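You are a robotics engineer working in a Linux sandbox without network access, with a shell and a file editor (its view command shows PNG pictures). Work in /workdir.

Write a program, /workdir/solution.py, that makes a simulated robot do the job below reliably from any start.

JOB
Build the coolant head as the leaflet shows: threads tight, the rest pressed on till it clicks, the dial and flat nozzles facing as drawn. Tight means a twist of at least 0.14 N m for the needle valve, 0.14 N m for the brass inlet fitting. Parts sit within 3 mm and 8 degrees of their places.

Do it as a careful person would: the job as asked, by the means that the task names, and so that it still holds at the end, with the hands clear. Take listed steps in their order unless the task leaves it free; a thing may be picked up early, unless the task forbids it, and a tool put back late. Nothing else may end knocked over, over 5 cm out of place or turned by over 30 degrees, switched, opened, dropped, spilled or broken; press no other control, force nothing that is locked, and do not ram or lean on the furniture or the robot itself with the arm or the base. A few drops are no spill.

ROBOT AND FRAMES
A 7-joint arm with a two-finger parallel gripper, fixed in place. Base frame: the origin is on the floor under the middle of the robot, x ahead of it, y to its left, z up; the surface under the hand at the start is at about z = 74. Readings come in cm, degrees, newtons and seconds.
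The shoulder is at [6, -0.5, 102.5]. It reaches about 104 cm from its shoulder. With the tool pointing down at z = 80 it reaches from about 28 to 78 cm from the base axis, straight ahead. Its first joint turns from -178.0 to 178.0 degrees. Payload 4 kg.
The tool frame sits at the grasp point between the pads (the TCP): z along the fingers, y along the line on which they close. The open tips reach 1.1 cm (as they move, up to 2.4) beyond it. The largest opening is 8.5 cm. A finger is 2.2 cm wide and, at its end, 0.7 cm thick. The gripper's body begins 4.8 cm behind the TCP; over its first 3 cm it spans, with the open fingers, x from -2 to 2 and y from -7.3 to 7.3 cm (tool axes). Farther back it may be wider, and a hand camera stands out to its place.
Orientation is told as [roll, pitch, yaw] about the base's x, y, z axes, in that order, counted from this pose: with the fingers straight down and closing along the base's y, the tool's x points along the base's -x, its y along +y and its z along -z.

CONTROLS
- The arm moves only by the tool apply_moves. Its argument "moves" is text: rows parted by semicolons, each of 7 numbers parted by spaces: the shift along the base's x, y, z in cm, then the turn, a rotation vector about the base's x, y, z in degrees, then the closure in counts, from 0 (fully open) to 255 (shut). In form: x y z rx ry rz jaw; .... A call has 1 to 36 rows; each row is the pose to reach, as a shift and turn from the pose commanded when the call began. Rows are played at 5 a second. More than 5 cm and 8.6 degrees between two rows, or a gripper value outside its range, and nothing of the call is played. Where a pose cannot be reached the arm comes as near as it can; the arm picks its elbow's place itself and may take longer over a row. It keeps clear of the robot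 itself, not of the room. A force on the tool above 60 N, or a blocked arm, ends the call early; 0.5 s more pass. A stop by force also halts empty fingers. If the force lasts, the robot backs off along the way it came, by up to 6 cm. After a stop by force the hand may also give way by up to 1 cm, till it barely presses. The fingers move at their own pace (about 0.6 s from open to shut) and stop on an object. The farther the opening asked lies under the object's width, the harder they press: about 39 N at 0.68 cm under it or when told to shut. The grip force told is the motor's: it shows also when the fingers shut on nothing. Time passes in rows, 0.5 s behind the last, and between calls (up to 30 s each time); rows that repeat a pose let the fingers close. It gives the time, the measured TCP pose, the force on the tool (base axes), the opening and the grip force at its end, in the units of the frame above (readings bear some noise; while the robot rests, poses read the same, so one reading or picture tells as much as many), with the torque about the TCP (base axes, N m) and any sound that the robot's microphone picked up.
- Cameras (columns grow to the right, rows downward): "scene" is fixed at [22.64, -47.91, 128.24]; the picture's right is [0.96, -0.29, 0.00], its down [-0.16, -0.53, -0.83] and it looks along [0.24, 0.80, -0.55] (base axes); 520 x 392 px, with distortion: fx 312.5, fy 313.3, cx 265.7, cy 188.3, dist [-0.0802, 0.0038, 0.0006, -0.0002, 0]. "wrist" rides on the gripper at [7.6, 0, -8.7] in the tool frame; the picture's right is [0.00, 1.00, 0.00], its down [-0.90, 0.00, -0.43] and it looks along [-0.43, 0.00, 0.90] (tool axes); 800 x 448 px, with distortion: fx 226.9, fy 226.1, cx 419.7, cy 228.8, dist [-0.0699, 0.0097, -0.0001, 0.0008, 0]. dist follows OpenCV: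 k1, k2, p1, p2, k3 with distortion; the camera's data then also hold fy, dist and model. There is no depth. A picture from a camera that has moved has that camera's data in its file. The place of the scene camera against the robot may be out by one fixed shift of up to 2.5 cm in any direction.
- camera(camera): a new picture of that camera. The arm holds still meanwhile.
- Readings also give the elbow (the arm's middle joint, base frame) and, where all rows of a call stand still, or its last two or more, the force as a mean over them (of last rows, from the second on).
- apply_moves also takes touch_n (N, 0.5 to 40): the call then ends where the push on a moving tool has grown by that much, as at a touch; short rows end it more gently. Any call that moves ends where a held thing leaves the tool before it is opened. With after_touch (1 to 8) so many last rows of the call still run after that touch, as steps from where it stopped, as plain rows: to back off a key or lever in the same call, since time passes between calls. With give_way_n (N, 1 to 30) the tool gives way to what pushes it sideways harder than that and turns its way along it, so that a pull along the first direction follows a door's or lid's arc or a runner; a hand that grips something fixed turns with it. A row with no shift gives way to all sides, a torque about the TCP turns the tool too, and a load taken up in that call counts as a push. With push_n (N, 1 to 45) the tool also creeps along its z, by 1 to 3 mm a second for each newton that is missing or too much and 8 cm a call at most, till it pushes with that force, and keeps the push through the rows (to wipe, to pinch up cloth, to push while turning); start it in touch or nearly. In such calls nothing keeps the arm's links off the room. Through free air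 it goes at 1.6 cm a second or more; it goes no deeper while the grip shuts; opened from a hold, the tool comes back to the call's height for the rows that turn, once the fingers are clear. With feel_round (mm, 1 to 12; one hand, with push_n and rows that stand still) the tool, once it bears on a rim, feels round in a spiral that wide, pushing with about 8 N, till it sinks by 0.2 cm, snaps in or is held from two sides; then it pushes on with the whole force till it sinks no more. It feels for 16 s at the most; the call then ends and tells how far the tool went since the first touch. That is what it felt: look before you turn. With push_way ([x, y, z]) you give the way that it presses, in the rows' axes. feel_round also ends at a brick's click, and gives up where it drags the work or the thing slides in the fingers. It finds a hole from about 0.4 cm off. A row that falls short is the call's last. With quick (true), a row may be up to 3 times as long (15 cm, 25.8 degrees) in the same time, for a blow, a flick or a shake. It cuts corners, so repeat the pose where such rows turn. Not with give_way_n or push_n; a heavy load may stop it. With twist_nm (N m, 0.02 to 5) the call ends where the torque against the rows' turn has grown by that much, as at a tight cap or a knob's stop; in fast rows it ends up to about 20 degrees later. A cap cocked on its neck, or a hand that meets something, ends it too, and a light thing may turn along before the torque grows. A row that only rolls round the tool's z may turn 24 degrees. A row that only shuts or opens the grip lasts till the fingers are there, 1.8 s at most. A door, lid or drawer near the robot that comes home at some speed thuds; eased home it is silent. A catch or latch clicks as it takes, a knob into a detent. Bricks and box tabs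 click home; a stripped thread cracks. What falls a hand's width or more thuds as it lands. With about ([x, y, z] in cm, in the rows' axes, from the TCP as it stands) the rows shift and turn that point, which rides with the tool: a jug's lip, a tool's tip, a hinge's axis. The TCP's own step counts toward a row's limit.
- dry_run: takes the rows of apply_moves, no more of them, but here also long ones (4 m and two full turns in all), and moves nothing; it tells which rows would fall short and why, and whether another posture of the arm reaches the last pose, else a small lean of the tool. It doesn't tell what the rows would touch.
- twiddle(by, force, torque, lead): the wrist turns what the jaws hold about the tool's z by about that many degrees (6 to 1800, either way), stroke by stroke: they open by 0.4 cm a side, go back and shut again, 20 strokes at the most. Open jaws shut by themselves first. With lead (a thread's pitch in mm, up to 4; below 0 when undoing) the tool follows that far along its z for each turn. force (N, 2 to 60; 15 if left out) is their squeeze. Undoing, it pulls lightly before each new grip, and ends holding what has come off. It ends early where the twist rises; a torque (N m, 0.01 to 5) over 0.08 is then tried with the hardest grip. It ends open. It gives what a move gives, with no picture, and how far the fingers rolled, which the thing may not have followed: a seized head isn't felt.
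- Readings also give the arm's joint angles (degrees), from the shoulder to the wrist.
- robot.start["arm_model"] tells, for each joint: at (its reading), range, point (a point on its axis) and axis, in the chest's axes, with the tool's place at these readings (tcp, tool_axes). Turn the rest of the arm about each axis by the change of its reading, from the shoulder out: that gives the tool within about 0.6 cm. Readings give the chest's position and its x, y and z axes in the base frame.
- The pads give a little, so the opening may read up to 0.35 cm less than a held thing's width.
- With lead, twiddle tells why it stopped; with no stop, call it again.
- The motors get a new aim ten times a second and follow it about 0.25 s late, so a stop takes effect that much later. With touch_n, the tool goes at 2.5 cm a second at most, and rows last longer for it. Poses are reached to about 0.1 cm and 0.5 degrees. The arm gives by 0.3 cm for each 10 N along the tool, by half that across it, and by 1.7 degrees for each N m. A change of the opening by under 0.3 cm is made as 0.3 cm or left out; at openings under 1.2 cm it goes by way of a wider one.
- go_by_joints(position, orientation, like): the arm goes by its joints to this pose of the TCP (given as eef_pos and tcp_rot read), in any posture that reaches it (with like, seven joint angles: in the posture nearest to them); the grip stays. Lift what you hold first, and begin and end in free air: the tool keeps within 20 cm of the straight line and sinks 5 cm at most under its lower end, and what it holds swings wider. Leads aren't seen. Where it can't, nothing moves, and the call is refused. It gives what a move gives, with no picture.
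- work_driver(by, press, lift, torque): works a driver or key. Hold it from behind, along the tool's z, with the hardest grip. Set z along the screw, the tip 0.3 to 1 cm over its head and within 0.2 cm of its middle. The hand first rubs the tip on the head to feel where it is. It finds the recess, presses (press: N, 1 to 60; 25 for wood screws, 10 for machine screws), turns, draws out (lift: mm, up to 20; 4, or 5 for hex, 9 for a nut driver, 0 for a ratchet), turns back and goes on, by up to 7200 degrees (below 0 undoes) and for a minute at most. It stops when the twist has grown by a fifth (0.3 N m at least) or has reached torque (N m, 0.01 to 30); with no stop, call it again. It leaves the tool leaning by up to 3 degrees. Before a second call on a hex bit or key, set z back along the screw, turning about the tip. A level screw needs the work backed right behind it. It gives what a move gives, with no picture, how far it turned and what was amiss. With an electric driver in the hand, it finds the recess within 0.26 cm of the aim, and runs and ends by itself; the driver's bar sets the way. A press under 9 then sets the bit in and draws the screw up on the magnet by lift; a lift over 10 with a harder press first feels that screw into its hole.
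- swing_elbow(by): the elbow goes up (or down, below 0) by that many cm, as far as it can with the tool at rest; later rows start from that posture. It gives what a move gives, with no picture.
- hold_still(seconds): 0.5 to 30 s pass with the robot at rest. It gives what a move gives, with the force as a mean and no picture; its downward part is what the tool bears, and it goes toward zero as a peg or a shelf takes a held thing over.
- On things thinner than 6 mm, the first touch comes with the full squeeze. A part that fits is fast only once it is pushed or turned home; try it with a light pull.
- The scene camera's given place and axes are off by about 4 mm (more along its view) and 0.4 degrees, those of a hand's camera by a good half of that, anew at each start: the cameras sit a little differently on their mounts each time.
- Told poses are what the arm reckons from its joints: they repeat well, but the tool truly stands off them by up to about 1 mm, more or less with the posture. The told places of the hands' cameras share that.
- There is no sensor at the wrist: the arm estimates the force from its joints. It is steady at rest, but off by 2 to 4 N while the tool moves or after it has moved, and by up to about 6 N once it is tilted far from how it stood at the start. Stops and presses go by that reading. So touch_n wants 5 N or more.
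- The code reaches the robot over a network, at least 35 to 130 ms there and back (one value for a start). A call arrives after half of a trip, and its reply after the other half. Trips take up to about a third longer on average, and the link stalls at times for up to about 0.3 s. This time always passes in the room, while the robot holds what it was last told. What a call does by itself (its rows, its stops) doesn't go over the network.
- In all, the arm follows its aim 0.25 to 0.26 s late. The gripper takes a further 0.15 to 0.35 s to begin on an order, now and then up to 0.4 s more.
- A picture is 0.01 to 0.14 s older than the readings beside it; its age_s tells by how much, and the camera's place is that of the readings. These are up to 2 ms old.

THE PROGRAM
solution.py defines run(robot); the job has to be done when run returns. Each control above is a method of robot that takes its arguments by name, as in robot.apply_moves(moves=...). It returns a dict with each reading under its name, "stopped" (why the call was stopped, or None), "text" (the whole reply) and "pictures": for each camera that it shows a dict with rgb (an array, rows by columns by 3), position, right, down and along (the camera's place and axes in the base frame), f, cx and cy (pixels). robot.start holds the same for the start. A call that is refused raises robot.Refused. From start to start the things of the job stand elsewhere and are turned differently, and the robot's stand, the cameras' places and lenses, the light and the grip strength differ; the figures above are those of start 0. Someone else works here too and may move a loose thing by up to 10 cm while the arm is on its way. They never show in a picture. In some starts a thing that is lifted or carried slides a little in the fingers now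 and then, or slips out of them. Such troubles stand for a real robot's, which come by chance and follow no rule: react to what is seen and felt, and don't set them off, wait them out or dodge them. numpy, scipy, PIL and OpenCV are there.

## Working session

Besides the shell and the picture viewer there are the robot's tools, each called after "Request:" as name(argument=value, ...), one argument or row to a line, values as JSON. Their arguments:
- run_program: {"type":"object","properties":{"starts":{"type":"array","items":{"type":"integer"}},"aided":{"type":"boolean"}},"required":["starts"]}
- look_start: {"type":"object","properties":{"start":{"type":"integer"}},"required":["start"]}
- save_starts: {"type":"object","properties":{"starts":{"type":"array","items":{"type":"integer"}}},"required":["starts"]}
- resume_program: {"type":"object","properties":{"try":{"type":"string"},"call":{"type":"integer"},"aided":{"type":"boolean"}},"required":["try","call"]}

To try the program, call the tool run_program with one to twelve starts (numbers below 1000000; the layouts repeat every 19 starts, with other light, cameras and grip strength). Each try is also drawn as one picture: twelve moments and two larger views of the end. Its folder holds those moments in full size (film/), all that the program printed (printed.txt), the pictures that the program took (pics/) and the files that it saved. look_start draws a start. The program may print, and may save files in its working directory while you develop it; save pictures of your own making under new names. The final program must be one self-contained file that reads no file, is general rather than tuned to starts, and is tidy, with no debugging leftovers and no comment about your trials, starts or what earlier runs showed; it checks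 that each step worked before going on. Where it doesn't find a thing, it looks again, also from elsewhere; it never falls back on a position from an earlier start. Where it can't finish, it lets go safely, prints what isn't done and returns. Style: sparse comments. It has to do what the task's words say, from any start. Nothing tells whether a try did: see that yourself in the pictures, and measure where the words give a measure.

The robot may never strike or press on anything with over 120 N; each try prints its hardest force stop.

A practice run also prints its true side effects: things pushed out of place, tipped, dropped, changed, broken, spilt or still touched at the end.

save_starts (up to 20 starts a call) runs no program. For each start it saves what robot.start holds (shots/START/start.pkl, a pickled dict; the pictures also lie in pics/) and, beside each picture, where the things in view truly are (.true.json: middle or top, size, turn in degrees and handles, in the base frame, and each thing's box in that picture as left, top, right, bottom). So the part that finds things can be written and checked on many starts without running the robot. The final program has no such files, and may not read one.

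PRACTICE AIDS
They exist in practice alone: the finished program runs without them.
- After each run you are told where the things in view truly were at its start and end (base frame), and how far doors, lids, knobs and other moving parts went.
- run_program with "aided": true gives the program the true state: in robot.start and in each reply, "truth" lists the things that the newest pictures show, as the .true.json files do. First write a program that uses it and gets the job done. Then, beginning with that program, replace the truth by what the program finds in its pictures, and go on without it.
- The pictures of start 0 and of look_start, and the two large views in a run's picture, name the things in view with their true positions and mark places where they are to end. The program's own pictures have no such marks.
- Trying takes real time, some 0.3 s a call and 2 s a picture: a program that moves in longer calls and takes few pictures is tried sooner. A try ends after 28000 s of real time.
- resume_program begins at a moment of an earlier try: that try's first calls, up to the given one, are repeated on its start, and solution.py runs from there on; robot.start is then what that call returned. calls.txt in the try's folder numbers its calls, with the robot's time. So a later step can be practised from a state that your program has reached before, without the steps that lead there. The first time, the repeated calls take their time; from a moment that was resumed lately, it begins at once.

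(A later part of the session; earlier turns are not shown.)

```bash
cd /workdir && cat src/g_scout.py src/f_grasp.py
```

```text
# ---------------------------------------------------------------- looking about

class Scout:
    """Takes pictures and keeps the map of the bench true to them."""

    def __init__(self, pilot):
        self.pilot, self.arm, self.bench = pilot, pilot.arm, pilot.bench

    def view_from(self, lens, az, tilt):
        """A picture with the camera at a place or somewhat above it, or None if the arm cannot get there."""
        R = aim(az, tilt)
        for rise in (0, 9):
            try:
                self.pilot.travel(Pose(R, lens - R @ LENS + Z * rise), gap=FULL_GAP)
                return self.arm.look()
            except Trouble:
                continue
        return None

    def view_round(self, bearing, distance, tilt):
        lens = self.bench.shoulder * [1, 1, 0] + distance * heading(bearing) + Z * (self.bench.table + 38)
        return self.view_from(lens, bearing, tilt)

    def views_of(self, centre, twists=(80, 0, -80), tilts=(0,)):
        """Pictures of a place from several sides."""
        out, views = azimuth(centre - self.bench.shoulder), []
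        for twist in twists:
            inward = max(0, apart(centre, self.bench.shoulder) - (56 if twist else 66))
            for tilt, back, height in [(35, 6, 33.5)] if not twist else [(t, 3 + t * .27, 30.5 + t * .09) for t in tilts][::np.sign(twist)]:
                lens = (centre - back * heading(out + twist) - inward * heading(out)) * [1, 1, 0] + Z * (self.bench.table + height)
                views.append(self.view_from(lens, out + twist, tilt))
        return [view for view in views if view]

    def overview(self, shift=0.0):
        middle = azimuth(self.bench.manifold([0, -10, 0]) - self.bench.shoulder) + shift
        places = [(middle + turn, 47, 10) for turn in (-39, -13, 13, 39)] + [(middle + turn, 69, 25) for turn in (39, 13, -13, -39)]
        return [view for view in (self.view_round(*place) for place in places) if view]

    def survey(self):
        """Finds the manifold, then everything else."""
        bench, views = self.bench, []
        for distance, bearing in itertools.product((54, 66), (15, -10, 40, -35, 65, -60, 90, -85)):
            view = self.view_round(bearing, distance, 15)
            if view:
                views.append(view)
                bench.find_manifold(view)
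            if bench.manifold:
                break
        else:
            raise Trouble("the manifold is nowhere to be seen")
        views += self.views_of(bench.manifold.p, tilts=(0, 45)) + self.overview()
        bench.calibrate(views)
        self.arm.eye.learn_bench(views)
        if self.take_stock(views):
            self.take_stock(views + self.overview(13))

    def take_stock(self, views):
        """Maps the bench and the loose parts afresh; returns the kinds that are missing."""
        bench, wanted = self.bench, list(KIT)
        bench.parts = [part for part in bench.parts if part.seat]
        for part in bench.parts + bench.find_blocks(views):
            if part.kind in wanted:
                wanted.remove(part.kind)
                bench.parts += [part] * (not part.seat)
        bench.map_surroundings(views, 6.5)
        missing = bench.search(wanted, views)
        bench.map_surroundings(views, 1.5)
        return missing

    def find_again(self, kind, seat, shift):
        """Looks for a part round where it was last and in its seat, then all over the bench."""
        bench = self.bench
        part = next((part for part in bench.parts if part.lost and part.kind is kind), Part(kind, seat))
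        bench.parts = [other for other in bench.parts if other is not part]
        views = self.views_of(part.middle)
        if self.stands_in(part, seat, views):
            return
        if bench.search([kind], views):
            self.take_stock(views + self.views_of(bench.manifold.p) + self.overview(shift))
        found = [part for part in bench.others() if part.kind is kind and not part.seat]
        if not found:
            raise Trouble(f"the {kind.name} is nowhere to be seen")
        for part in found:
            part.fresh = True

    def stands_in(self, part, seat, views):
        """Takes a lost part back into the map if the views show it in its seat rather than lying by it."""
        kind, views, matches = part.kind, self.bench.best_views(views, seat.p + Z, 3), []
        for yaw in range(0, 180, 15 if kind.flat else 180):
            part.pose = seat * Pose(spin(Z * yaw), -Z * (kind.depth if part.fast else loose_depth(kind)))
            matches.append(Match([self.patch(part, view, part.pose) for view in views], part.pose))
        match = max(matches, key=lambda match: match.likeness)
        rival = self.bench.identify(kind, seat.p + Z, views) if match.likeness > 0.6 else None
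        if not rival or (lies(rival.pose) and rival.likeness > match.likeness + 0.1):
            return False
        part.pose, part.seat, part.lost = match.pose, seat, False
        self.bench.parts.append(part)
        if kind is GAUGE:
            self.find_dial(part)
        return True

    def patch(self, part, view, pose):
        kind, standing = part.kind, not part.lying and not part.held
        points = pose(kind.points)
        return Patch(view, kind, np.vstack([points + d for d in ring(0.6, 0.0, 4)]), self.bench.clutter(view, kind, points.mean(0), part),
                     [pose(DIAL)] * (not standing), bool(part.held), self.bench.ground(pose.p) if standing else 0.0)

    def refit(self, part):
        """Corrects a part's place and heading from a close picture."""
        kind, view = part.kind, self.arm.look()
        patch = self.patch(part, view, part.pose)
        mark, poses = part.pose(kind.mark), [part.pose]
        if part.lying and not (part.propped or kind.flat):
            poses = [resting(kind, *mark[:2], azimuth(part.pose.R[:, 2]), lean, self.bench.table) for lean, _ in ways_to_lie(kind)]
        matches = []
        for pose in poses:
            starts = [pose] + [patch.centred(pose.turned(Z * by, mark)) for by in (0, -25, 25) if part.lying or not by]
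            matches.append(self.bench.rest(kind, [patch], min(starts, key=lambda pose: np.square(patch.misfit(pose, 1.0)).sum())))
        match = max(matches, key=lambda match: match.likeness)
        if match.likeness < 0.93 and not (part.seat or part.propped) and (part.lying or kind.length < 6):
            anew = self.bench.identify(kind, np.r_[match.pose(kind.mark)[:2], self.bench.table + 1.0], [view], part)
            match = anew if anew.likeness > match.likeness + 0.04 else match
        if match.likeness < (0.4 if part.seat else 0.8 if part.lying and not (part.propped or part.fresh) else 0.7):
            part.lose()
            raise Trouble(f"the {kind.name} is not where it was")
        part.pose = match.pose
        if kind is GAUGE and abs(part.pose.R[2, 1]) > 0.7:
            up = np.sign(part.pose.R[2, 1])
            self.flip(part, (self.brightness(part, view, up) > 1.1) != (up > 0))

    def brightness(self, gauge, view, side):
        """How bright one of the gauge's faces is against the bench."""
        face = np.vstack([ring(r, 1.1 * side) for r in (.5, .9, 1.3)])[:, [0, 2, 1]] + 5.0 * Z
        return np.median(view.sample(view.rgb.mean(-1), gauge.pose(face))) / self.arm.eye.bench[2]

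    def flip(self, gauge, wrong):
        gauge.pose = gauge.pose * Pose(spin(Z * 180 * wrong), np.zeros(3))

    def find_dial(self, gauge):
        """Looks at both faces of the standing gauge, so that its model has y on the side of the dial."""
        seen = []
        for side in (1, -1):
            lens = gauge.pose(5.0 * Z + 13 * side * Y) + 16 * Z
            out, across = azimuth(lens - self.bench.shoulder), azimuth(gauge.pose.R[:, 0])
            views = (self.view_from(lens, az, 20) for az in sorted((across, across + 180), key=lambda az: abs(wrap(az - out))))
            view = next((view for view in views if view), None)
            seen.append(self.brightness(gauge, view, side) if view else 0.5)
        self.flip(gauge, seen[0] < seen[1])

    def in_hand(self, part):
        """How a held part sits in the fingers. A tilt towards the camera shows, but too faintly to be allowed for."""
        kind, tool, held = part.kind, self.arm.pose, part.held
        axis, across = held.R[:, 2], np.cross(held.R[:, 2], Y)
        pads = held.p + axis * ((Z * (tip_reach(self.arm.gap) - 1.1) - held.p) @ axis)
        patch = self.patch(part, self.arm.look(), tool * held)

        def sits(x):
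            return tool * (held.turned(across * x[0] + Y * x[4], pads) + Y * x[1] + axis * x[2] + across * x[3])

        slack = [3 if kind is GAUGE else 1, .02, *((.05, .1) if endwise(held) else (.1, .0001))]
        tilted, match = (fit([patch], sits, np.zeros(5), [1, .04, .04, .04, 2], [*slack, give]) for give in (3, .001))
        if match.likeness < 0.7 or (kind not in NOZZLES and tilted.likeness > match.likeness + 0.04):
            part.doubts += 1
            if part.doubts < 3:
                raise Trouble(f"the {kind.name} has shifted in the fingers")
            return held
        slid, aside = (match.pose(held.inv()(pads)) - tool(pads)) @ tool.R @ np.c_[axis, Y]
        doubtful = axis * slid * (abs(slid) < 0.25) + Y * aside / 2 * (kind in NOZZLES)
        return tool.inv() * match.pose - doubtful


# ---------------------------------------------------------------- choosing grips

HOVER = 4.5
FLARE = 2.7
DRAG = 3.0
THREADED = (VALVE, INLET)


class Grip:
    """Where the tool goes and how the part then sits in it; square if that is sure enough to fit the part."""

    def __init__(self, tool, pose, width, risk, square):
        self.tool, self.held, self.width, self.risk, self.square = tool, tool.inv() * pose, width, risk, square
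        self.opening, self.cost = FULL_GAP, 0.5 * (angle(tool.R[:, 2], -Z) / 45) ** 2


def loose_depth(kind):
    """How deep a part sinks into its seat before it is screwed or pressed."""
    return 0.0 if kind in NOZZLES else 0.75 if kind in THREADED else 1.3


def breadth(kind, held):
    return float(np.ptp(held(kind.points)[:, 1]))


def endwise(held):
    return angle(held.R[:, 2], -Z) < 20


def off_ground(tool, width, ground):
    tips = box((-1.1, 1.1), (-width / 2 - .72, width / 2 + .72), (tip_reach(width),))
    return tool + Z * max(0.0, ground + 0.2 - tool(tips)[:, 2].min())


def lying_width(kind, pose):
    return standing_width(kind) if kind is GAUGE and abs(pose.R[2, 1]) < 0.5 else kind.width


def by_zone(kind, pose, R, ground):
    """The tool's pose, with axes R, that has a lying part's zone between the pads, and the length of their touch."""
    (low, high), width = kind.zone, lying_width(kind, pose)
    tip = tip_reach(width)
    tool = Pose(R, pose(Z * (low + high) / 2) - R[:, 2] * (tip - 1.1))
    along = np.arange(-3, kind.length + 3, 0.02)
    for _ in range(3):
        tool = off_ground(tool, width, ground)
        x, _, z = tool.inv()(pose(along[:, None] * Z)).T
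        touch = along[(np.abs(x) < 1.1) & (z < tip) & (z > tip - 3.75)]
        if not len(touch):
            return tool, 0.0
        tool += pose.R[:, 2] * max(high - touch[-1], low - touch[0])
    return off_ground(tool, width, ground), np.ptp(touch)


def standing_width(kind):
    return {GAUGE: 2.2, INLET: 2.4}.get(kind, kind.width)


def by_crown(kind, pose, R):
    return Pose(R, pose(Z * (kind.crown + 1.1)) - R[:, 2] * (tip_reach(standing_width(kind)) - 1.1))


def square_grips(part, ground):
    """Grips across the part's axis, at the place meant for it."""
    kind, pose, axis = part.kind, part.pose, part.pose.R[:, 2]
    if part.lying:
        for tilt, bank in itertools.product((15, 28, 38, 45, 51, 57, 61, 64), (0,) if kind.flat else (0, -14, 14, -28, 28)):
            tool, touch = by_zone(kind, pose, spin(axis * bank) @ aim(azimuth(-axis), tilt), ground)
            if touch > 0.7:
                yield Grip(tool, pose, lying_width(kind, pose), abs(bank) / 30 + 3 * max(0, 1.3 - touch), True)
    else:
        for az, tilt in itertools.product(range(0, 360, 180 if kind.flat else 15), (0, 15, 30, 45, 58)):
            tool = by_crown(kind, pose, aim(azimuth(pose.R[:, 0]) + az, tilt))
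            yield Grip(off_ground(tool, standing_width(kind), ground), pose, standing_width(kind), 0.0, True)


def any_grips(part, ground):
    """Grips from any side and at any place where the pads find opposite faces of a lying part."""
    surface = part.pose(part.kind.surface)
    for az, tilt, lift in itertools.product(range(0, 360, 15), (-20, 0, 20, 40, 52, 62), (0, 0.4)):
        tool = Pose(aim(azimuth(part.pose.R[:, 2]) + az, tilt), part.pose(part.kind.mark) - 5 * Z)
        tool = off_ground(tool, 2.0, ground + lift)
        ahead = heading(azimuth(part.pose.R[:, 2]) + az)
        along = (surface - tool([0, 0, tip_reach(2.0) - 1.1])) @ ahead
        for shift in np.arange(along.min(), along.max(), max(0.4, np.ptp(along) / 15)):
            x, y, z = (tool + ahead * shift).inv()(surface).T
            outside = np.maximum(np.abs(x) - 1.1, z - tip_reach(2.0))
            sure, maybe = outside < -0.15, outside < 0.2
            if sure.sum() < 20 or not 0.9 < np.ptp(y[maybe]) < min(7.5, np.ptp(y[sure]) + 0.3):
                continue
            low, high = y[sure].min(), y[sure].max()
            a, b = (np.c_[x, z][sure & (np.abs(y - side) < 0.04)] for side in (low, high))
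            askew = np.linalg.norm(np.maximum(0, np.maximum(a.min(0) - b.max(0), b.min(0) - a.max(0)))) / (high - low)
            spread = min(np.linalg.norm(np.ptp(side, axis=0)) for side in (a, b))
            touch = (tool + ahead * shift)(np.insert((a.mean(0) + b.mean(0)) / 2, 1, 0))
            if askew < 0.45:
                centred = tool + ahead * shift + tool.R[:, 1] * (low + high) / 2 + tool.R[:, 2] * (tip_reach(2.0) - tip_reach(high - low))
                risk = 5 * askew + max(0, 1.3 - spread) + 2 * lift + abs((touch - part.pose(part.kind.mark)) @ ahead) / 2.5
                yield Grip(centred, part.pose, high - low, risk + 2 * (np.ptp(y[maybe]) - high + low), False)


class Planner:
    """Weighs poses of the hand by the room round it and by how far the joints are from their ends."""

    def __init__(self, pilot):
        self.pilot, self.bench, self.chain, self.tried = pilot, pilot.bench, pilot.chain, []

    def squeeze(self, relief, tool, gap):
        fingers, body = (tool(points) for points in hand_skin(round(gap, 1)))
        if fingers[:, 2].min() < self.bench.table + 0.1 or body[:, 2].min() < self.bench.table + 0.4:
            return np.inf
        room = min(relief.room(fingers), 0.7 * relief.room(body))
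        return np.interp(room, (.15, .3, .45, .75, 1.0), (3.0, 1.2, 0.5, 0.1, 0.0)) if room > 0.14 else np.inf

    def strain(self, *tools):
        ease = min(self.chain.ease(tool) for tool in tools)
        return max(0.0, 15 - ease) / 10 if ease > 0 else np.inf

    def failures(self, tool):
        return sum(apart(old.p, tool.p) < 1 and turn_between(old.R, tool.R) < 10 for old in self.tried)

    def grip(self, part, seat, near=None):
        """The best grip on a part: a square one to take it straight to its seat, or one to lay it down afresh."""
        ground = max(self.bench.table, part.pose(part.kind.points)[:, 2].min())
        squares = [grip for grip in square_grips(part, ground) if angle(grip.held.R[:, 2], -Z) < 68]
        direct = self.best(part, squares, seat, near) if seat and not part.propped else None
        if direct and direct.risk < 1.8:
            return direct
        fetch = self.best(part, list((any_grips if part.lying else square_grips)(part, ground)), None, near)
        return fetch if fetch and (not direct or fetch.risk + 1.0 < direct.risk) else direct

    def best(self, part, grips, seat, near):
        around, without, best = self.bench.relief(), self.bench.relief(part), None
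        for grip in grips:
            grip.square = seat is not None
            grip.risk += 1.5 * self.failures(grip.tool)
            grip.cost += 0.5 * (angle(grip.held.R[:, 2], -Z) / 45) ** 2 * grip.square
            grip.cost += min(0.4, turn_between(near.R, grip.tool.R) / 25) if near else 0
        for grip in sorted(grips, key=lambda grip: grip.risk + grip.cost):
            limit = best.risk + best.cost - grip.cost if best else np.inf
            grip.risk += self.strain(grip.tool, grip.tool + Z * HOVER) if grip.risk < limit else 0
            closed = self.squeeze(without, grip.tool, grip.width) if grip.risk < limit else np.inf
            if grip.risk + closed >= limit:
                continue
            openings = [(min(grip.width + spare, FULL_GAP), risk) for spare, risk in ((2.4, 0), (3.6, .05), (1.6, .2), (1.1, .6), (.7, 1.5))]
            risk, grip.opening = min(((max(closed, self.squeeze(without, grip.tool, gap)) + risk, gap) for gap, risk in openings
                                      if self.squeeze(around, grip.tool, gap) < np.inf), default=(np.inf, FULL_GAP))
            grip.risk += risk
            extra = np.inf if grip.risk >= limit else self.seating(part, grip, seat)[0] if seat else self.attitude(part.kind, grip)[0]
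            if grip.risk + extra < limit and self.pilot.postures(grip.tool + Z * HOVER, grip.tool):
                best, grip.cost = grip, grip.cost + extra
        return best

    def seating(self, part, grip, seat):
        """The cost and the tool's pose for putting a part's end at the mouth of its seat, and how deep it can go."""
        kind, options = part.kind, []
        relief = self.bench.relief(part, *[host for host in self.bench.parts if host.seat and apart(host.pose.p, seat.p) < 1])
        lowest = grip.held.inv()(hand_skin(round(grip.width, 1))[0])[:, 2].min()
        depth = kind.depth if kind in NOZZLES else min(kind.depth, lowest - 0.25)
        for yaw in range(-180, 180, 15):
            tool = seat * Pose(spin(Z * yaw), np.zeros(3)) * grip.held.inv()
            cost = self.strain(tool - Z * depth, tool + Z * 3) + abs(kind.turn_needed(yaw)) / 200 + self.failures(tool)
            cost += angle(tool.R[:, 2], unit(heading(azimuth(seat.p - self.chain.shoulder)) * 0.3 - Z)) / 200
            gaps = (grip.width, breadth(kind, grip.held) + 1.2)
            if depth > 0.74 and cost < np.inf and all(self.squeeze(relief, tool - Z * depth, gap) < np.inf for gap in gaps):
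                options.append((cost + max(self.squeeze(relief, tool - Z * (depth - 0.5), gap) for gap in gaps), tool, depth))
        options.sort(key=lambda option: option[0])
        return next((option for option in options[:4] if self.pilot.postures(option[1] + Z * 3, option[1] - Z * depth)), (np.inf, None, 0))

    def attitude(self, kind, grip):
        """The cost of laying a held part down, by how far it has to fall, and its pose for that over the origin."""
        fingers, body = hand_skin(round(grip.width, 1))
        options, slope = [], 25 * endwise(grip.held)
        for (lean, roll), more in itertools.product(ways_to_lie(kind), range(0, 360, 180 if kind.flat else 10)):
            pose = resting(kind, 0, 0, 0, lean - slope, 0, roll + more)
            tool = pose * grip.held.inv()
            lift = max(0.0, 0.18 - tool(fingers)[:, 2].min(), 0.6 - tool(body)[:, 2].min())
            options.append((3 * lift + tool.R[2, 2], lift, pose + Z * lift))
        _, lift, pose = min(options, key=lambda option: option[0])
        return lift if lift < 0.9 and not slope else np.inf, pose

    def laying(self, part, grip):
        """The tool's pose for laying a part where, and so that, it is easy to take again."""
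        kind, bench, relief = part.kind, self.bench, self.bench.relief(part)
        attitude = self.attitude(kind, grip)[1]
        free = relief.free[::5, ::5]
        reach, options = max(kind.mark[2], kind.length - kind.mark[2]), []
        for spot, room in zip(bench.grid(20)[free > reach + 1.5], free[free > reach + 1.5] - reach):
            cost = abs(apart(spot, self.chain.shoulder) - 50) / 12 + max(0, 7 - room) / 3
            cost += (apart(self.pilot.arm.pose.p, spot) + apart(spot, bench.manifold.p)) / 50
            cost += sum(1.0 for old in self.tried if apart(old.p, spot) < 6)
            options += [(cost + abs(abs(turn) - 110) / 60, spot, azimuth(spot - self.chain.shoulder) + turn) for turn in range(-170, 180, 20)]
        for _, spot, az in sorted(options, key=lambda option: option[0])[:1500]:
            tool = Pose(spin(Z * az), spot) * attitude * grip.held.inv()
            rest = resting(kind, *spot[:2], az, kind.lean, bench.table)
            again = by_zone(kind, rest, aim(az + 180, 45 + 0.6 * kind.lean), bench.table)[0]
            if self.strain(tool, tool + Z * HOVER, again, again + Z * HOVER) < 0.5 \
                    and max(self.squeeze(relief, tool, min(grip.width + 2, FULL_GAP)), self.squeeze(relief, again, 7.0)) < 0.2 \
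                    and self.pilot.postures(tool + Z * HOVER, tool):
                return tool
        raise Trouble(f"there is no place to lay the {kind.name}")

    def dragging(self, part):
        """The tool's poses and opening for drawing a lying part into the open under the fingertips, or None.

        Fingers that stand a little apart, astride the part, keep it from turning away.
        """
        relief, axis, options = self.bench.relief(part), part.pose.R[:, 2], []
        points, middle = part.pose(part.kind.surface), np.clip(part.kind.mark[2], *part.kind.zone)
        shifts = [DRAG * heading(azimuth(axis) + az) for az in range(0, 360, 15)]
        for shift in (shift for shift in shifts if all(relief.room(points + shift * share) for share in (.25, .5, 1))):
            gain = min(relief.bare_round(points + shift), 3) + abs(shift @ axis) / 2
            for off, az, tilt, gap in itertools.product((-.4, 0, .4), (0, 90, 180, 270), (0, 20, 35), (1.6, 1.2, 0.0)):
                R, spot = aim(azimuth(axis) + az, tilt), part.pose(Z * (middle + off))
                top = points[np.linalg.norm((points - spot)[:, :2], axis=1) < 1.1, 2].max() - gap / 5 - 0.2
                tool = off_ground(Pose(R, np.r_[spot[:2], top] - R[:, 2] * tip_reach(gap)), gap, top)
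                if not (gap and az % 180):
                    options.append((tilt / 20 + off + self.failures(tool) - gain - 2 * gap, tool, tool + shift, gap))
        for _, start, end, gap in sorted(options, key=lambda option: option[0])[:600]:
            way = [start] + between(start, end, 1.5, 9)
            if all(self.squeeze(relief, tool - Z * 0.3, gap) < np.inf for tool in way) and self.strain(start + Z * HOVER, *way) < 1 \
                    and self.pilot.postures(start + Z * HOVER, start, end):
                return start, end, gap
        return None

    def from_above(self, part, opening):
        """The tool's poses for taking a part that stands in its seat and for turning it as far as it needs."""
        kind, relief, options = part.kind, self.bench.relief(part), []
        turn = part.askew
        strokes = (-90, -45, 45, 90) if kind in THREADED else ()
        for az, tilt in itertools.product(range(0, 360, 180 if kind.flat else 15), (0, -15, 15, -30, 30, 45) if kind.flat else (0,)):
            tool = by_crown(kind, part.pose, aim(azimuth(part.pose.R[:, 0]) + az, tilt)) + Z * FLARE * (kind.flat and kind in NOZZLES)
            way = [tool.turned(Z * by, part.pose.p) for by in np.linspace(0, turn, int(abs(turn) / 15) + 2)]
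            cost = max(self.squeeze(relief, pose + Z * 0.3, opening) for pose in way + [tool.turned(Z * by, tool.p) for by in strokes])
            cost += self.strain(*way, tool + Z * HOVER) + abs(tilt) / (12 if kind in NOZZLES else 40) + self.failures(tool)
            options.append((cost + abs(wrap(azimuth(tool.R[:, 0]) - azimuth(tool.p - self.chain.shoulder))) / 200, way))
        for cost, way in sorted(options, key=lambda option: option[0]):
            if cost < np.inf and self.pilot.postures(way[0] + Z * HOVER, *way):
                return way
        raise Trouble(f"the {kind.name} cannot be reached from above")
```

```bash
cd /workdir && cat src/a_geom.py; cat dev/j1.py dev/mk.sh dev/sm.sh dev/lg.sh dev/ed.py
```

```text
"""Builds the coolant head: valves, inlet, stopper and gauge, hoses, nozzles."""
import contextlib
import functools
import itertools
import re

import cv2
import numpy as np
from scipy import ndimage
from scipy.optimize import least_squares, linear_sum_assignment
from scipy.spatial import ConvexHull
from scipy.spatial.transform import Rotation

# ---------------------------------------------------------------- geometry (cm, degrees)

X, Y, Z = np.eye(3)
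FINGERS_DOWN = np.diag([-1.0, 1.0, -1.0])
FULL_GAP = 8.5
LENS = np.array([7.6, 0.0, -8.7])
BENCH_TOP = 74.0


def unit(v):
    return np.asarray(v, float) / np.linalg.norm(v)


def spin(rotvec):
    return Rotation.from_rotvec(rotvec, degrees=True).as_matrix()


def rotvec(R):
    return Rotation.from_matrix(R).as_rotvec(degrees=True)


def heading(az):
    return np.array([np.cos(np.radians(az)), np.sin(np.radians(az)), 0.0])


def azimuth(v):
    return float(np.degrees(np.arctan2(v[1], v[0])))


def wrap(a):
    return (a + 180.0) % 360.0 - 180.0


def angle(a, b):
    return float(np.degrees(np.arccos(np.clip(unit(a) @ unit(b), -1, 1))))


def turn_between(a, b):
    return float(np.degrees(np.arccos(np.clip((np.sum(a * b) - 1) / 2, -1, 1))))


def apart(a, b):
    return float(np.hypot(a[0] - b[0], a[1] - b[1]))


def aim(az, tilt=0.0, bank=0.0):
    """Tool axes with the camera on the side az; tilt swings the fingers towards az."""
    return spin(Z * az) @ spin(X * bank) @ spin(-Y * tilt) @ np.diag([1.0, -1.0, -1.0])


class Pose:
    def __init__(self, R, p):
        self.R, self.p = np.asarray(R, float), np.asarray(p, float)

    def __call__(self, points):
        return np.asarray(points, float) @ self.R.T + self.p

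    def __mul__(self, other):
        return Pose(self.R @ other.R, self(other.p))

    def __add__(self, shift):
        return Pose(self.R, self.p + shift)

    def __sub__(self, shift):
        return Pose(self.R, self.p - shift)

    def inv(self):
        return Pose(self.R.T, -self.R.T @ self.p)

    def turned(self, vec, about):
        R = spin(vec)
        return Pose(R @ self.R, R @ (self.p - about) + about)


def ring(r, z, n=20):
    a = np.arange(n) * 2 * np.pi / n
    return np.c_[r * np.cos(a), r * np.sin(a), np.full(n, z)]


def lathe(*profile):
    return np.vstack([ring(r, z) for z, r in profile])


def box(xs, ys, zs):
    return np.array(list(itertools.product(xs, ys, zs)), float)


def slab(*levels):
    """A box that may taper, from two levels of x0, x1, y0, y1, z."""
    return np.vstack([box(level[:2], level[2:4], level[4:]) for level in levels])


def skin(solid, step):
    """Points over the surface of a slab."""
    corners = solid.reshape(2, 2, 2, 3)
    shares = [np.linspace(0, 1, int(np.linalg.norm(np.diff(corners, axis=k), axis=-1).max() / step) + 2) for k in range(3)]
    points = np.einsum("ai,bj,ck,ijkx->abcx", *[np.c_[1 - s, s] for s in shares], corners)
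    outer = np.ones(points.shape[:3], bool)
    outer[1:-1, 1:-1, 1:-1] = False
    return points[outer]


# ---------------------------------------------------------------- the kit and the gripper

RED, BRASS, ORANGE, BLUE, DARK, PALE, BENCH = range(7)


class Kind:
    """A part as convex pieces; z runs up its axis from the end that goes in, x is its wide way.

    Lying on the bench its axis dips by lean, and it is gripped over the stretch zone, where it is width wide.
    Standing, it is gripped from crown upwards. It is home when depth deep in its seat.
    """

    def __init__(self, name, pieces, colour, zone, width, crown, depth, lean=0.0, flat=False):
        self.name, self.pieces, self.colour, self.crown = name, pieces, colour, crown
        self.zone, self.width, self.depth, self.lean, self.flat = zone, width, depth, lean, flat
        self.points = np.vstack([v for _, v in pieces])
        self.length = self.points[:, 2].max()
        self.middle = Z * self.length / 2
        self.colours = sorted({c for c, _ in pieces})
        self.mark = Z * np.mean([v[:, 2].mean() for c, v in pieces if c == colour])

    def turn_needed(self, yaw):
        """The turn that makes it face as drawn when it stands at this yaw in its seat."""
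        return self.flat * (wrap(-2 * yaw) / 2 if self in NOZZLES else wrap(-yaw))

    def surface(self):
        edges = np.vstack([v[ConvexHull(v).simplices[:, pair]] for _, v in self.pieces for pair in ([0, 1], [1, 2], [0, 2])])
        points = np.linspace(edges[:, 0], edges[:, 1], 20).reshape(-1, 3)
        return points[np.unique(np.round(points / 0.2), axis=0, return_index=True)[1]]


def hose(size, balls):
    pieces = [(ORANGE, PEG), (ORANGE, lathe((1.6, 1.0), (3.0, 1.0)))]
    for z in 3.0 + 1.45 * np.arange(balls):
        pieces.append((BLUE, lathe((z, .75), (z + .3, 1.03), (z + .6, 1.03), (z + 1.0, .85), (z + 1.4, .55))))
    top = 3.0 + 1.45 * balls
    pieces.append((BLUE, lathe((top - .1, .75), (top + .05, .75))))
    pieces.append((BLUE, lathe((top, .55), (top + .8, .55), (top + .9, .47))))
    return Kind(f"{size} hose", pieces, BLUE, (top - 2.55, top - 0.9), 2.0, top - 2.8, 1.6)


def nozzle(style, pieces, lean, flat=False):
    socket = (ORANGE, lathe((0, 1.03), (1.3, 1.03)))
    return Kind(f"{style} nozzle", [socket] + pieces, ORANGE, (-1.0, 1.3), 2.06, 0.0, 0.9, lean, flat)


def flare(half):
    return [(ORANGE, np.vstack([ring(1.0, 1.3), box((-half, half), (-.22, .22), (3.8,))]))]


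PEG = lathe((0, .45), (.12, .55), (1.6, .55))
THREAD = (BRASS, lathe((0, .42), (.12, .53), (1.2, .53)))
DIAL = lathe((-1.1, 2.1), (1.1, 2.1))[:, [0, 2, 1]] + 5.0 * Z
VALVE = Kind("needle valve", [THREAD, (BRASS, lathe((1.2, .85), (1.95, .85))), (BRASS, lathe((1.95, .35), (2.6, .35))),
                              (RED, lathe((2.55, 1.3), (4.2, 1.3)))], RED, (2.55, 4.2), 2.6, 2.6, 1.2, -14.0)
INLET = Kind("inlet fitting", [THREAD, (BRASS, lathe((1.2, 1.3), (2.4, 1.3))),
                               (BRASS, lathe((2.4, .68), (5.05, .68), (5.2, .6)))], BRASS, (3.4, 5.1), 1.45, 1.65, 1.2)
STOPPER = Kind("stopper", [(DARK, PEG), (DARK, lathe((1.6, 1.0), (3.1, 1.0)))], DARK, (2.0, 3.3), 2.0, 2.0, 1.6)
GAUGE = Kind("pressure gauge", [(BRASS, PEG), (BRASS, lathe((1.6, .76), (3.0, .76))), (DARK, DIAL)],
             BRASS, (4.1, 5.9), 4.2, 4.2, 1.6, flat=True)
HOSES = [hose("stub", 2), hose("short", 4), hose("medium", 6), hose("long", 8)]
NOZZLES = [nozzle("needle", [(ORANGE, lathe((1.3, 1.03), (2.2, .3))), (PALE, lathe((2.2, .14), (5.2, .14)))], 12.0),
           nozzle("round", [(ORANGE, lathe((1.3, 1.03), (3.3, .38)))], 16.0),
           nozzle("flat", flare(1.25), 16.0, True),
           nozzle("fan", flare(2.4), 16.0, True)]
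KIT = [VALVE] * 4 + [INLET, STOPPER, GAUGE] + HOSES + NOZZLES


def resting(kind, x, y, az, lean, ground, roll=0.0):
    """Pose of a part on the ground, its mark at x, y and its axis towards az, dipping by lean."""
    R = spin(Z * az) @ spin(Y * lean) @ np.array([[0.0, 0, 1], [1, 0, 0], [0, 1, 0]]) @ spin(Z * roll)
    return dropped(kind, Pose(R, np.array([x, y, 0.0]) - R @ kind.mark), ground)


def lies(pose):
    return abs(pose.R[2, 2]) < 0.75


def dropped(kind, pose, ground):
    return pose + Z * (ground - pose(kind.points)[:, 2].min())


def ways_to_lie(kind):
    """The lean and roll with which a part can lie: a valve also level on its knob, the gauge also on its rim."""
    return [(kind.lean, 0)] + {VALVE: [(0.0, 0)], GAUGE: [(-18.0, 90)]}.get(kind, [])


class Fixture:
    """A drilled block; the origin is the middle of its top and y runs along it."""

    def __init__(self, size, holes, extras=()):
        width, length, self.height = size
        self.holes = np.array([(x, y, 0.0) for x, y, _ in holes])
        self.radii = [r for _, _, r in holes]
        self.solids = [box((-width / 2, width / 2), (-length / 2, length / 2), (-self.height, 0)), *extras]


ROW = 8.1 - 5.4 * np.arange(5)
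MANIFOLD = Fixture((8.2, 31.6, 3.42), [(0, 13.5, .58)] + [(-2.3, y, .58) for y in ROW[:4]] + [(-2.3, ROW[4], .96)]
                   + [(2.3, y, .96) for y in ROW],
                   [box((-3, 3), (15.8 * end, 18 * end), (-3.42, -3.05)) for end in (1, -1)]
                   + [lathe((-3.1, .5), (-2.65, .5)) + [x, y, 0] for x in (-1.8, 1.8) for y in (-16.9, 16.9)])
VALVE_BLOCK = Fixture((11, 16, 2.4), [(x, y, .62) for x in (-3, 3) for y in (-5.5, 0, 5.5)])
HOSE_BLOCK = Fixture((6, 25, 2.4), [(0, y, .62) for y in 4.8 * np.arange(-2, 3)])


def tip_reach(gap):
    return float(np.sqrt(5.75 ** 2 - (gap / 2 - 0.55) ** 2) - 3.3)


def hand_pieces(gap):
    """The gripper as slabs in the tool frame: the fingers' ends, then their links and the palm, then the rest."""
    h, t = gap / 2, tip_reach(gap)
    knuckle = 6.25 + 0.12 * gap
    finger = [slab((-1.1, 1.1, h, h + .72, t), (-1.1, 1.1, h, h + .72, t - 3.75)),
              slab((-.8, .8, h + .5, h + 1.15, t - 1.0), (-1.0, 1.0, h + .3, h + 1.3, t - 3.9)),
              slab((-1.2, 1.2, h + .3, h + 1.3, t - 3.6), (-1.4, 1.4, h + .2, h + 3.1, t - 4.6)),
              slab((-1.4, 1.4, h + .2, h + 3.1, t - 4.6), (-1.5, 1.5, h + .2, h + 3.3, t - 5.6)),
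              slab((-1.4, 1.4, h + 2.0, h + 3.1, t - 5.0), (-1.5, 1.5, knuckle - 2, knuckle, -6.5)),
              slab((-1.5, 1.5, knuckle - 3, knuckle, -6.5), (-1.5, 1.5, 2.0, knuckle, -8.6)),
              slab((-2.0, 2.0, h + .2, h + 1.3, t - 4.0), (-2.0, 2.0, .7, 2.0, -7.7))]
    return [v * [1, side, 1] for v in finger for side in (1, -1)] + [
        slab((-2.0, 2.0, -2.2, 2.2, -5.35), (-3.7, 3.7, -4.0, 4.0, -9.0)),
        slab((-3.8, 3.8, -3.8, 3.8, -9.0), (-3.8, 3.8, -3.8, 3.8, -21.0)),
        slab((-5.4, -3.0, -1.6, 1.6, -7.7), (-5.4, -3.0, -1.6, 1.6, -11.5)),
        slab((6.2, 9.0, -1.4, 1.4, -8.1), (3.5, 10.2, -1.4, 1.4, -12.5)),
        slab((3.0, 8.3, -4.6, 4.6, -13.6), (3.0, 8.3, -4.6, 4.6, -16.8)),
        slab((-4.0, 4.0, -4.0, 4.0, -21.0), (-4.8, 4.8, -4.8, 4.8, -35.0))]


@functools.lru_cache(maxsize=None)
def hand_skin(gap):
    """Surface points of the fingers' ends, and of the rest of the gripper."""
    pieces = hand_pieces(gap)
    return (np.vstack([skin(v, 0.3) for v in pieces[:4]]),
            np.vstack([skin(v, 0.7) for v in pieces[4:14]] + [skin(v, 1.2) for v in pieces[14:]]))
import traceback as _tb
def _name(a):
    return a.kind.name if isinstance(a,Part) else a.name if isinstance(a,Kind) else 'G(r%.1f c%.1f t%.0f w%.1f o%.1f sq%d)'%(a.risk,a.cost,angle(a.tool.R[:,2],-Z),a.width,a.opening,a.square) if isinstance(a,Grip) else ''
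def _wrap(cls,name):
    f=getattr(cls,name)
    def g(self,*a,**k):
        log('>',name,*[_name(x) for x in a],'cpu %.0f'%_time.process_time())
        try: return f(self,*a,**k)
        except Trouble as e:
            log('!!',name,e); raise
    setattr(cls,name,g)
for _c,_ns in ((Hand,'drag take lay_down insert fasten back_off square_up'),(Scout,'survey take_stock find_again'),(Job,'move_aside make_room')):
    for _n in _ns.split(): _wrap(_c,_n)
_fit=fit; _last=[]
def fit(*a,**k):
    m=_fit(*a,**k); _last[:]=[m,a[0]]; _all.append(m); return m
_all=[]
_N=[0]
def _ov(view,kind,pose,size=160):
    uv=view.project(pose(kind.points)); c=(uv.min(0)+uv.max(0))/2; h=(uv.max(0)-uv.min(0)).max()/2+1.5*view.scale(pose.p); k=size/2/h
    im=cv2.warpAffine(np.ascontiguousarray(view.rgb),np.array([[k,0,size/2-k*c[0]],[0,k,size/2-k*c[1]]]),(size,size),flags=cv2.INTER_CUBIC)
    for _,v in kind.pieces: cv2.polylines(im,[cv2.convexHull(np.round(((view.project(pose(v))-c)*k+size/2)*16).astype(np.int32))],True,(0,255,0),1,cv2.LINE_AA,4)
    return im
_OV=[]
def _keep(view,kind,pose,text):
    im=_ov(view,kind,pose); cv2.putText(im,'%d %s'%(len(_OV),text),(2,12),0,.42,(255,0,255),1); _OV.append(im)
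    o=np.zeros(((len(_OV)+9)//10*160,1600,3),np.uint8)
    for k,i in enumerate(_OV): o[k//10*160:k//10*160+160,k%10*160:k%10*160+160]=i
    cv2.imwrite('fits.jpg',o[...,::-1])
_refit=Scout.refit
def _r(self,part):
    old=part.pose; _all.clear()
    try: _refit(self,part)
    finally:
        m=next((m for m in _all if m.pose is part.pose),max(_all,key=lambda m:m.likeness)); k=part.kind
        if len(_all)>2 or len(_all)==2 and _all[1].likeness>_all[0].likeness: log('  = leans',*['%.3f'%x.likeness for x in _all])
        log('  = refit',len(_OV),k.name,'like %.2f sight %.2f'%(m.likeness,m.sight),'mid',m.pose(k.middle),'moved',m.pose(k.mark)-old(k.mark),'turn %.1f'%turn_between(old.R,m.pose.R),'propped'*bool(part.propped))
        _keep(_last[1][0].view,k,m.pose,'%.2f'%m.likeness)
Scout.refit=_r
_ih=Scout.in_hand
def _i(self,part):
    old=self.arm.pose*part.held; h=part.held
    try: return _ih(self,part)
    finally:
        import pickle; v=_last[1][0].view; e=v.eye; t=self.arm.pose
        pickle.dump(dict(png=cv2.imencode('.png',v.rgb)[1],told=(v.told.R,v.told.p),focal=v.focal,centre=v.centre,dist=v.dist,eye=(e.shift,e.turn,e.bench),tool=(t.R,t.p),gap=v.gap,kind=KIT.index(part.kind),held=(h.R,h.p),
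            seat=(_SEAT[0].R,_SEAT[0].p),hidden=np.packbits(self.bench.clutter(v,part.kind,old(part.kind.points).mean(0),part))),open('hand%03d.pkl'%len(_OV),'wb'))
        m=_last[0]; d=m.pose.p-old.p
        log('  = inhand',len(_OV),part.kind.name,'like %.2f -> %.2f (%.2f)'%(Match(_last[1],old).likeness,m.likeness,_all[-2].likeness),'lat %.2f ax %.2f'%(d@self.arm.pose.R[:,1],d[2]),'turn %.1f'%turn_between(old.R,m.pose.R))
        _keep(_last[1][0].view,part.kind,m.pose,'hand %.2f'%m.likeness)
Scout.in_hand=_i
_ts=Scout.take_stock
def _t(self,views):
    r=_ts(self,views); log('  = stock',len(views),'missing',[k.name for k in r],'table %.2f'%self.bench.table,*['\n      %s %s %s'%(p.kind.name,p.middle,'propped'*bool(p.propped)) for p in self.bench.parts]); return r
Scout.take_stock=_t
_push=Hand.push
def _p(self,force,*w,**o):
    a=self.arm.pose.p; _push(self,force,*w,**o); d=self.arm.pose.p-a; y=self.arm.pose.R[:,1]
    log('  = push',force,'feel'*len(o),'lat %.2f rad %.2f dz %.2f'%(d@y,d@np.cross(y,Z),d[2]),'CLICK'*self.arm.clicked,'held'*self.arm.said('held from two'),'Fz',self.arm.reply['contact_force'][2],
        'sunk %.2f'%(_SEAT[0].p[2]-(self.arm.pose*self.part.held).p[2]) if self.part else '')
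_SEAT=[None]; _os=Hand.over_seat
def _o(self,seat): _SEAT[0]=seat; return _os(self,seat)
Hand.over_seat=_o
_lg=Hand.let_go
def _l(self,gap):
    e=(self.arm.pose*self.part.held).p
    if _SEAT[0] and apart(e,_SEAT[0].p)<1.5: log('  = letgo end',e-_SEAT[0].p)
    return _lg(self,gap)
Hand.let_go=_l
_br=Scout.brightness
def _b(self,g,v,side):
    r=_br(self,g,v,side); log('  = bright',side,'%.2f'%r); return r
Scout.brightness=_b
Hand.push=_p
_run=run
def run(robot):
    try: _run(Spy(robot))
    except Exception: log(_tb.format_exc()); print(_tb.format_exc()[-600:])
cd /workdir; cat src/[a-z]_*.py dev/dbg.py dev/$1.py > solution.py; python3 -m py_compile solution.py; date +%T
# usage: sm.sh RUN : troubles of each start
for d in /workdir/runs/$1_start*; do echo "== $(basename $d): $(tail -1 $d/printed.txt)"; sh /workdir/dev/lg.sh $(basename $d) | grep -E "^!!|left the tool|crack|thud|^> (drag|make_room|move_aside|find_again)|Error" | cut -c1-110 | sed -E 's/.*(the held thing left the tool|thud|crack).*/   \1/' | uniq -c | sed -E 's/^ +1 //; s/^ +//' | tr '\n' ';'; echo; done
# usage: lg.sh RUNDIR [from] [to] : condensed log
grep -E "^>|^!!|^  =|left the tool|crack|thud|REFUSED|twidd|Error|out of reach" /workdir/runs/$1/log.txt | sed -E 's/ q( -?[0-9]+){7}//; s/the commanded pose.*//; s/ cpu [0-9]+//; s/\{[^}]*\}//; s/ t [0-9.]+ / /; s/the twist at the wrist rose.*/TIGHT/; s/fingers rolled/roll/; s/ F [-0-9. ]+gap/ gap/; s/it found no way there; nothing moved//; s/ mid \[[^]]*\]//; s/needle valve/valve/; s/ +/ /g' | grep -v "^> insert\|^> back_off\|roll: 9[0-9][0-9].0 strokes: 6$" | sed -n "${2:-1},${3:-999}p" | cut -c1-${4:-150}
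def sub(f,a,b,n=1):
    f='/workdir/'+f; s=open(f).read(); assert s.count(a)>=1,(f,a); assert n==0 or s.count(a)==1,('many',f,a); open(f,'w').write(s.replace(a,b))
def repl(f,start,end,new):
    f='/workdir/'+f; s=open(f).read(); i=s.index(start); j=s.index(end,i+1) if end else len(s); open(f,'w').write(s[:i]+new+s[j:])
```

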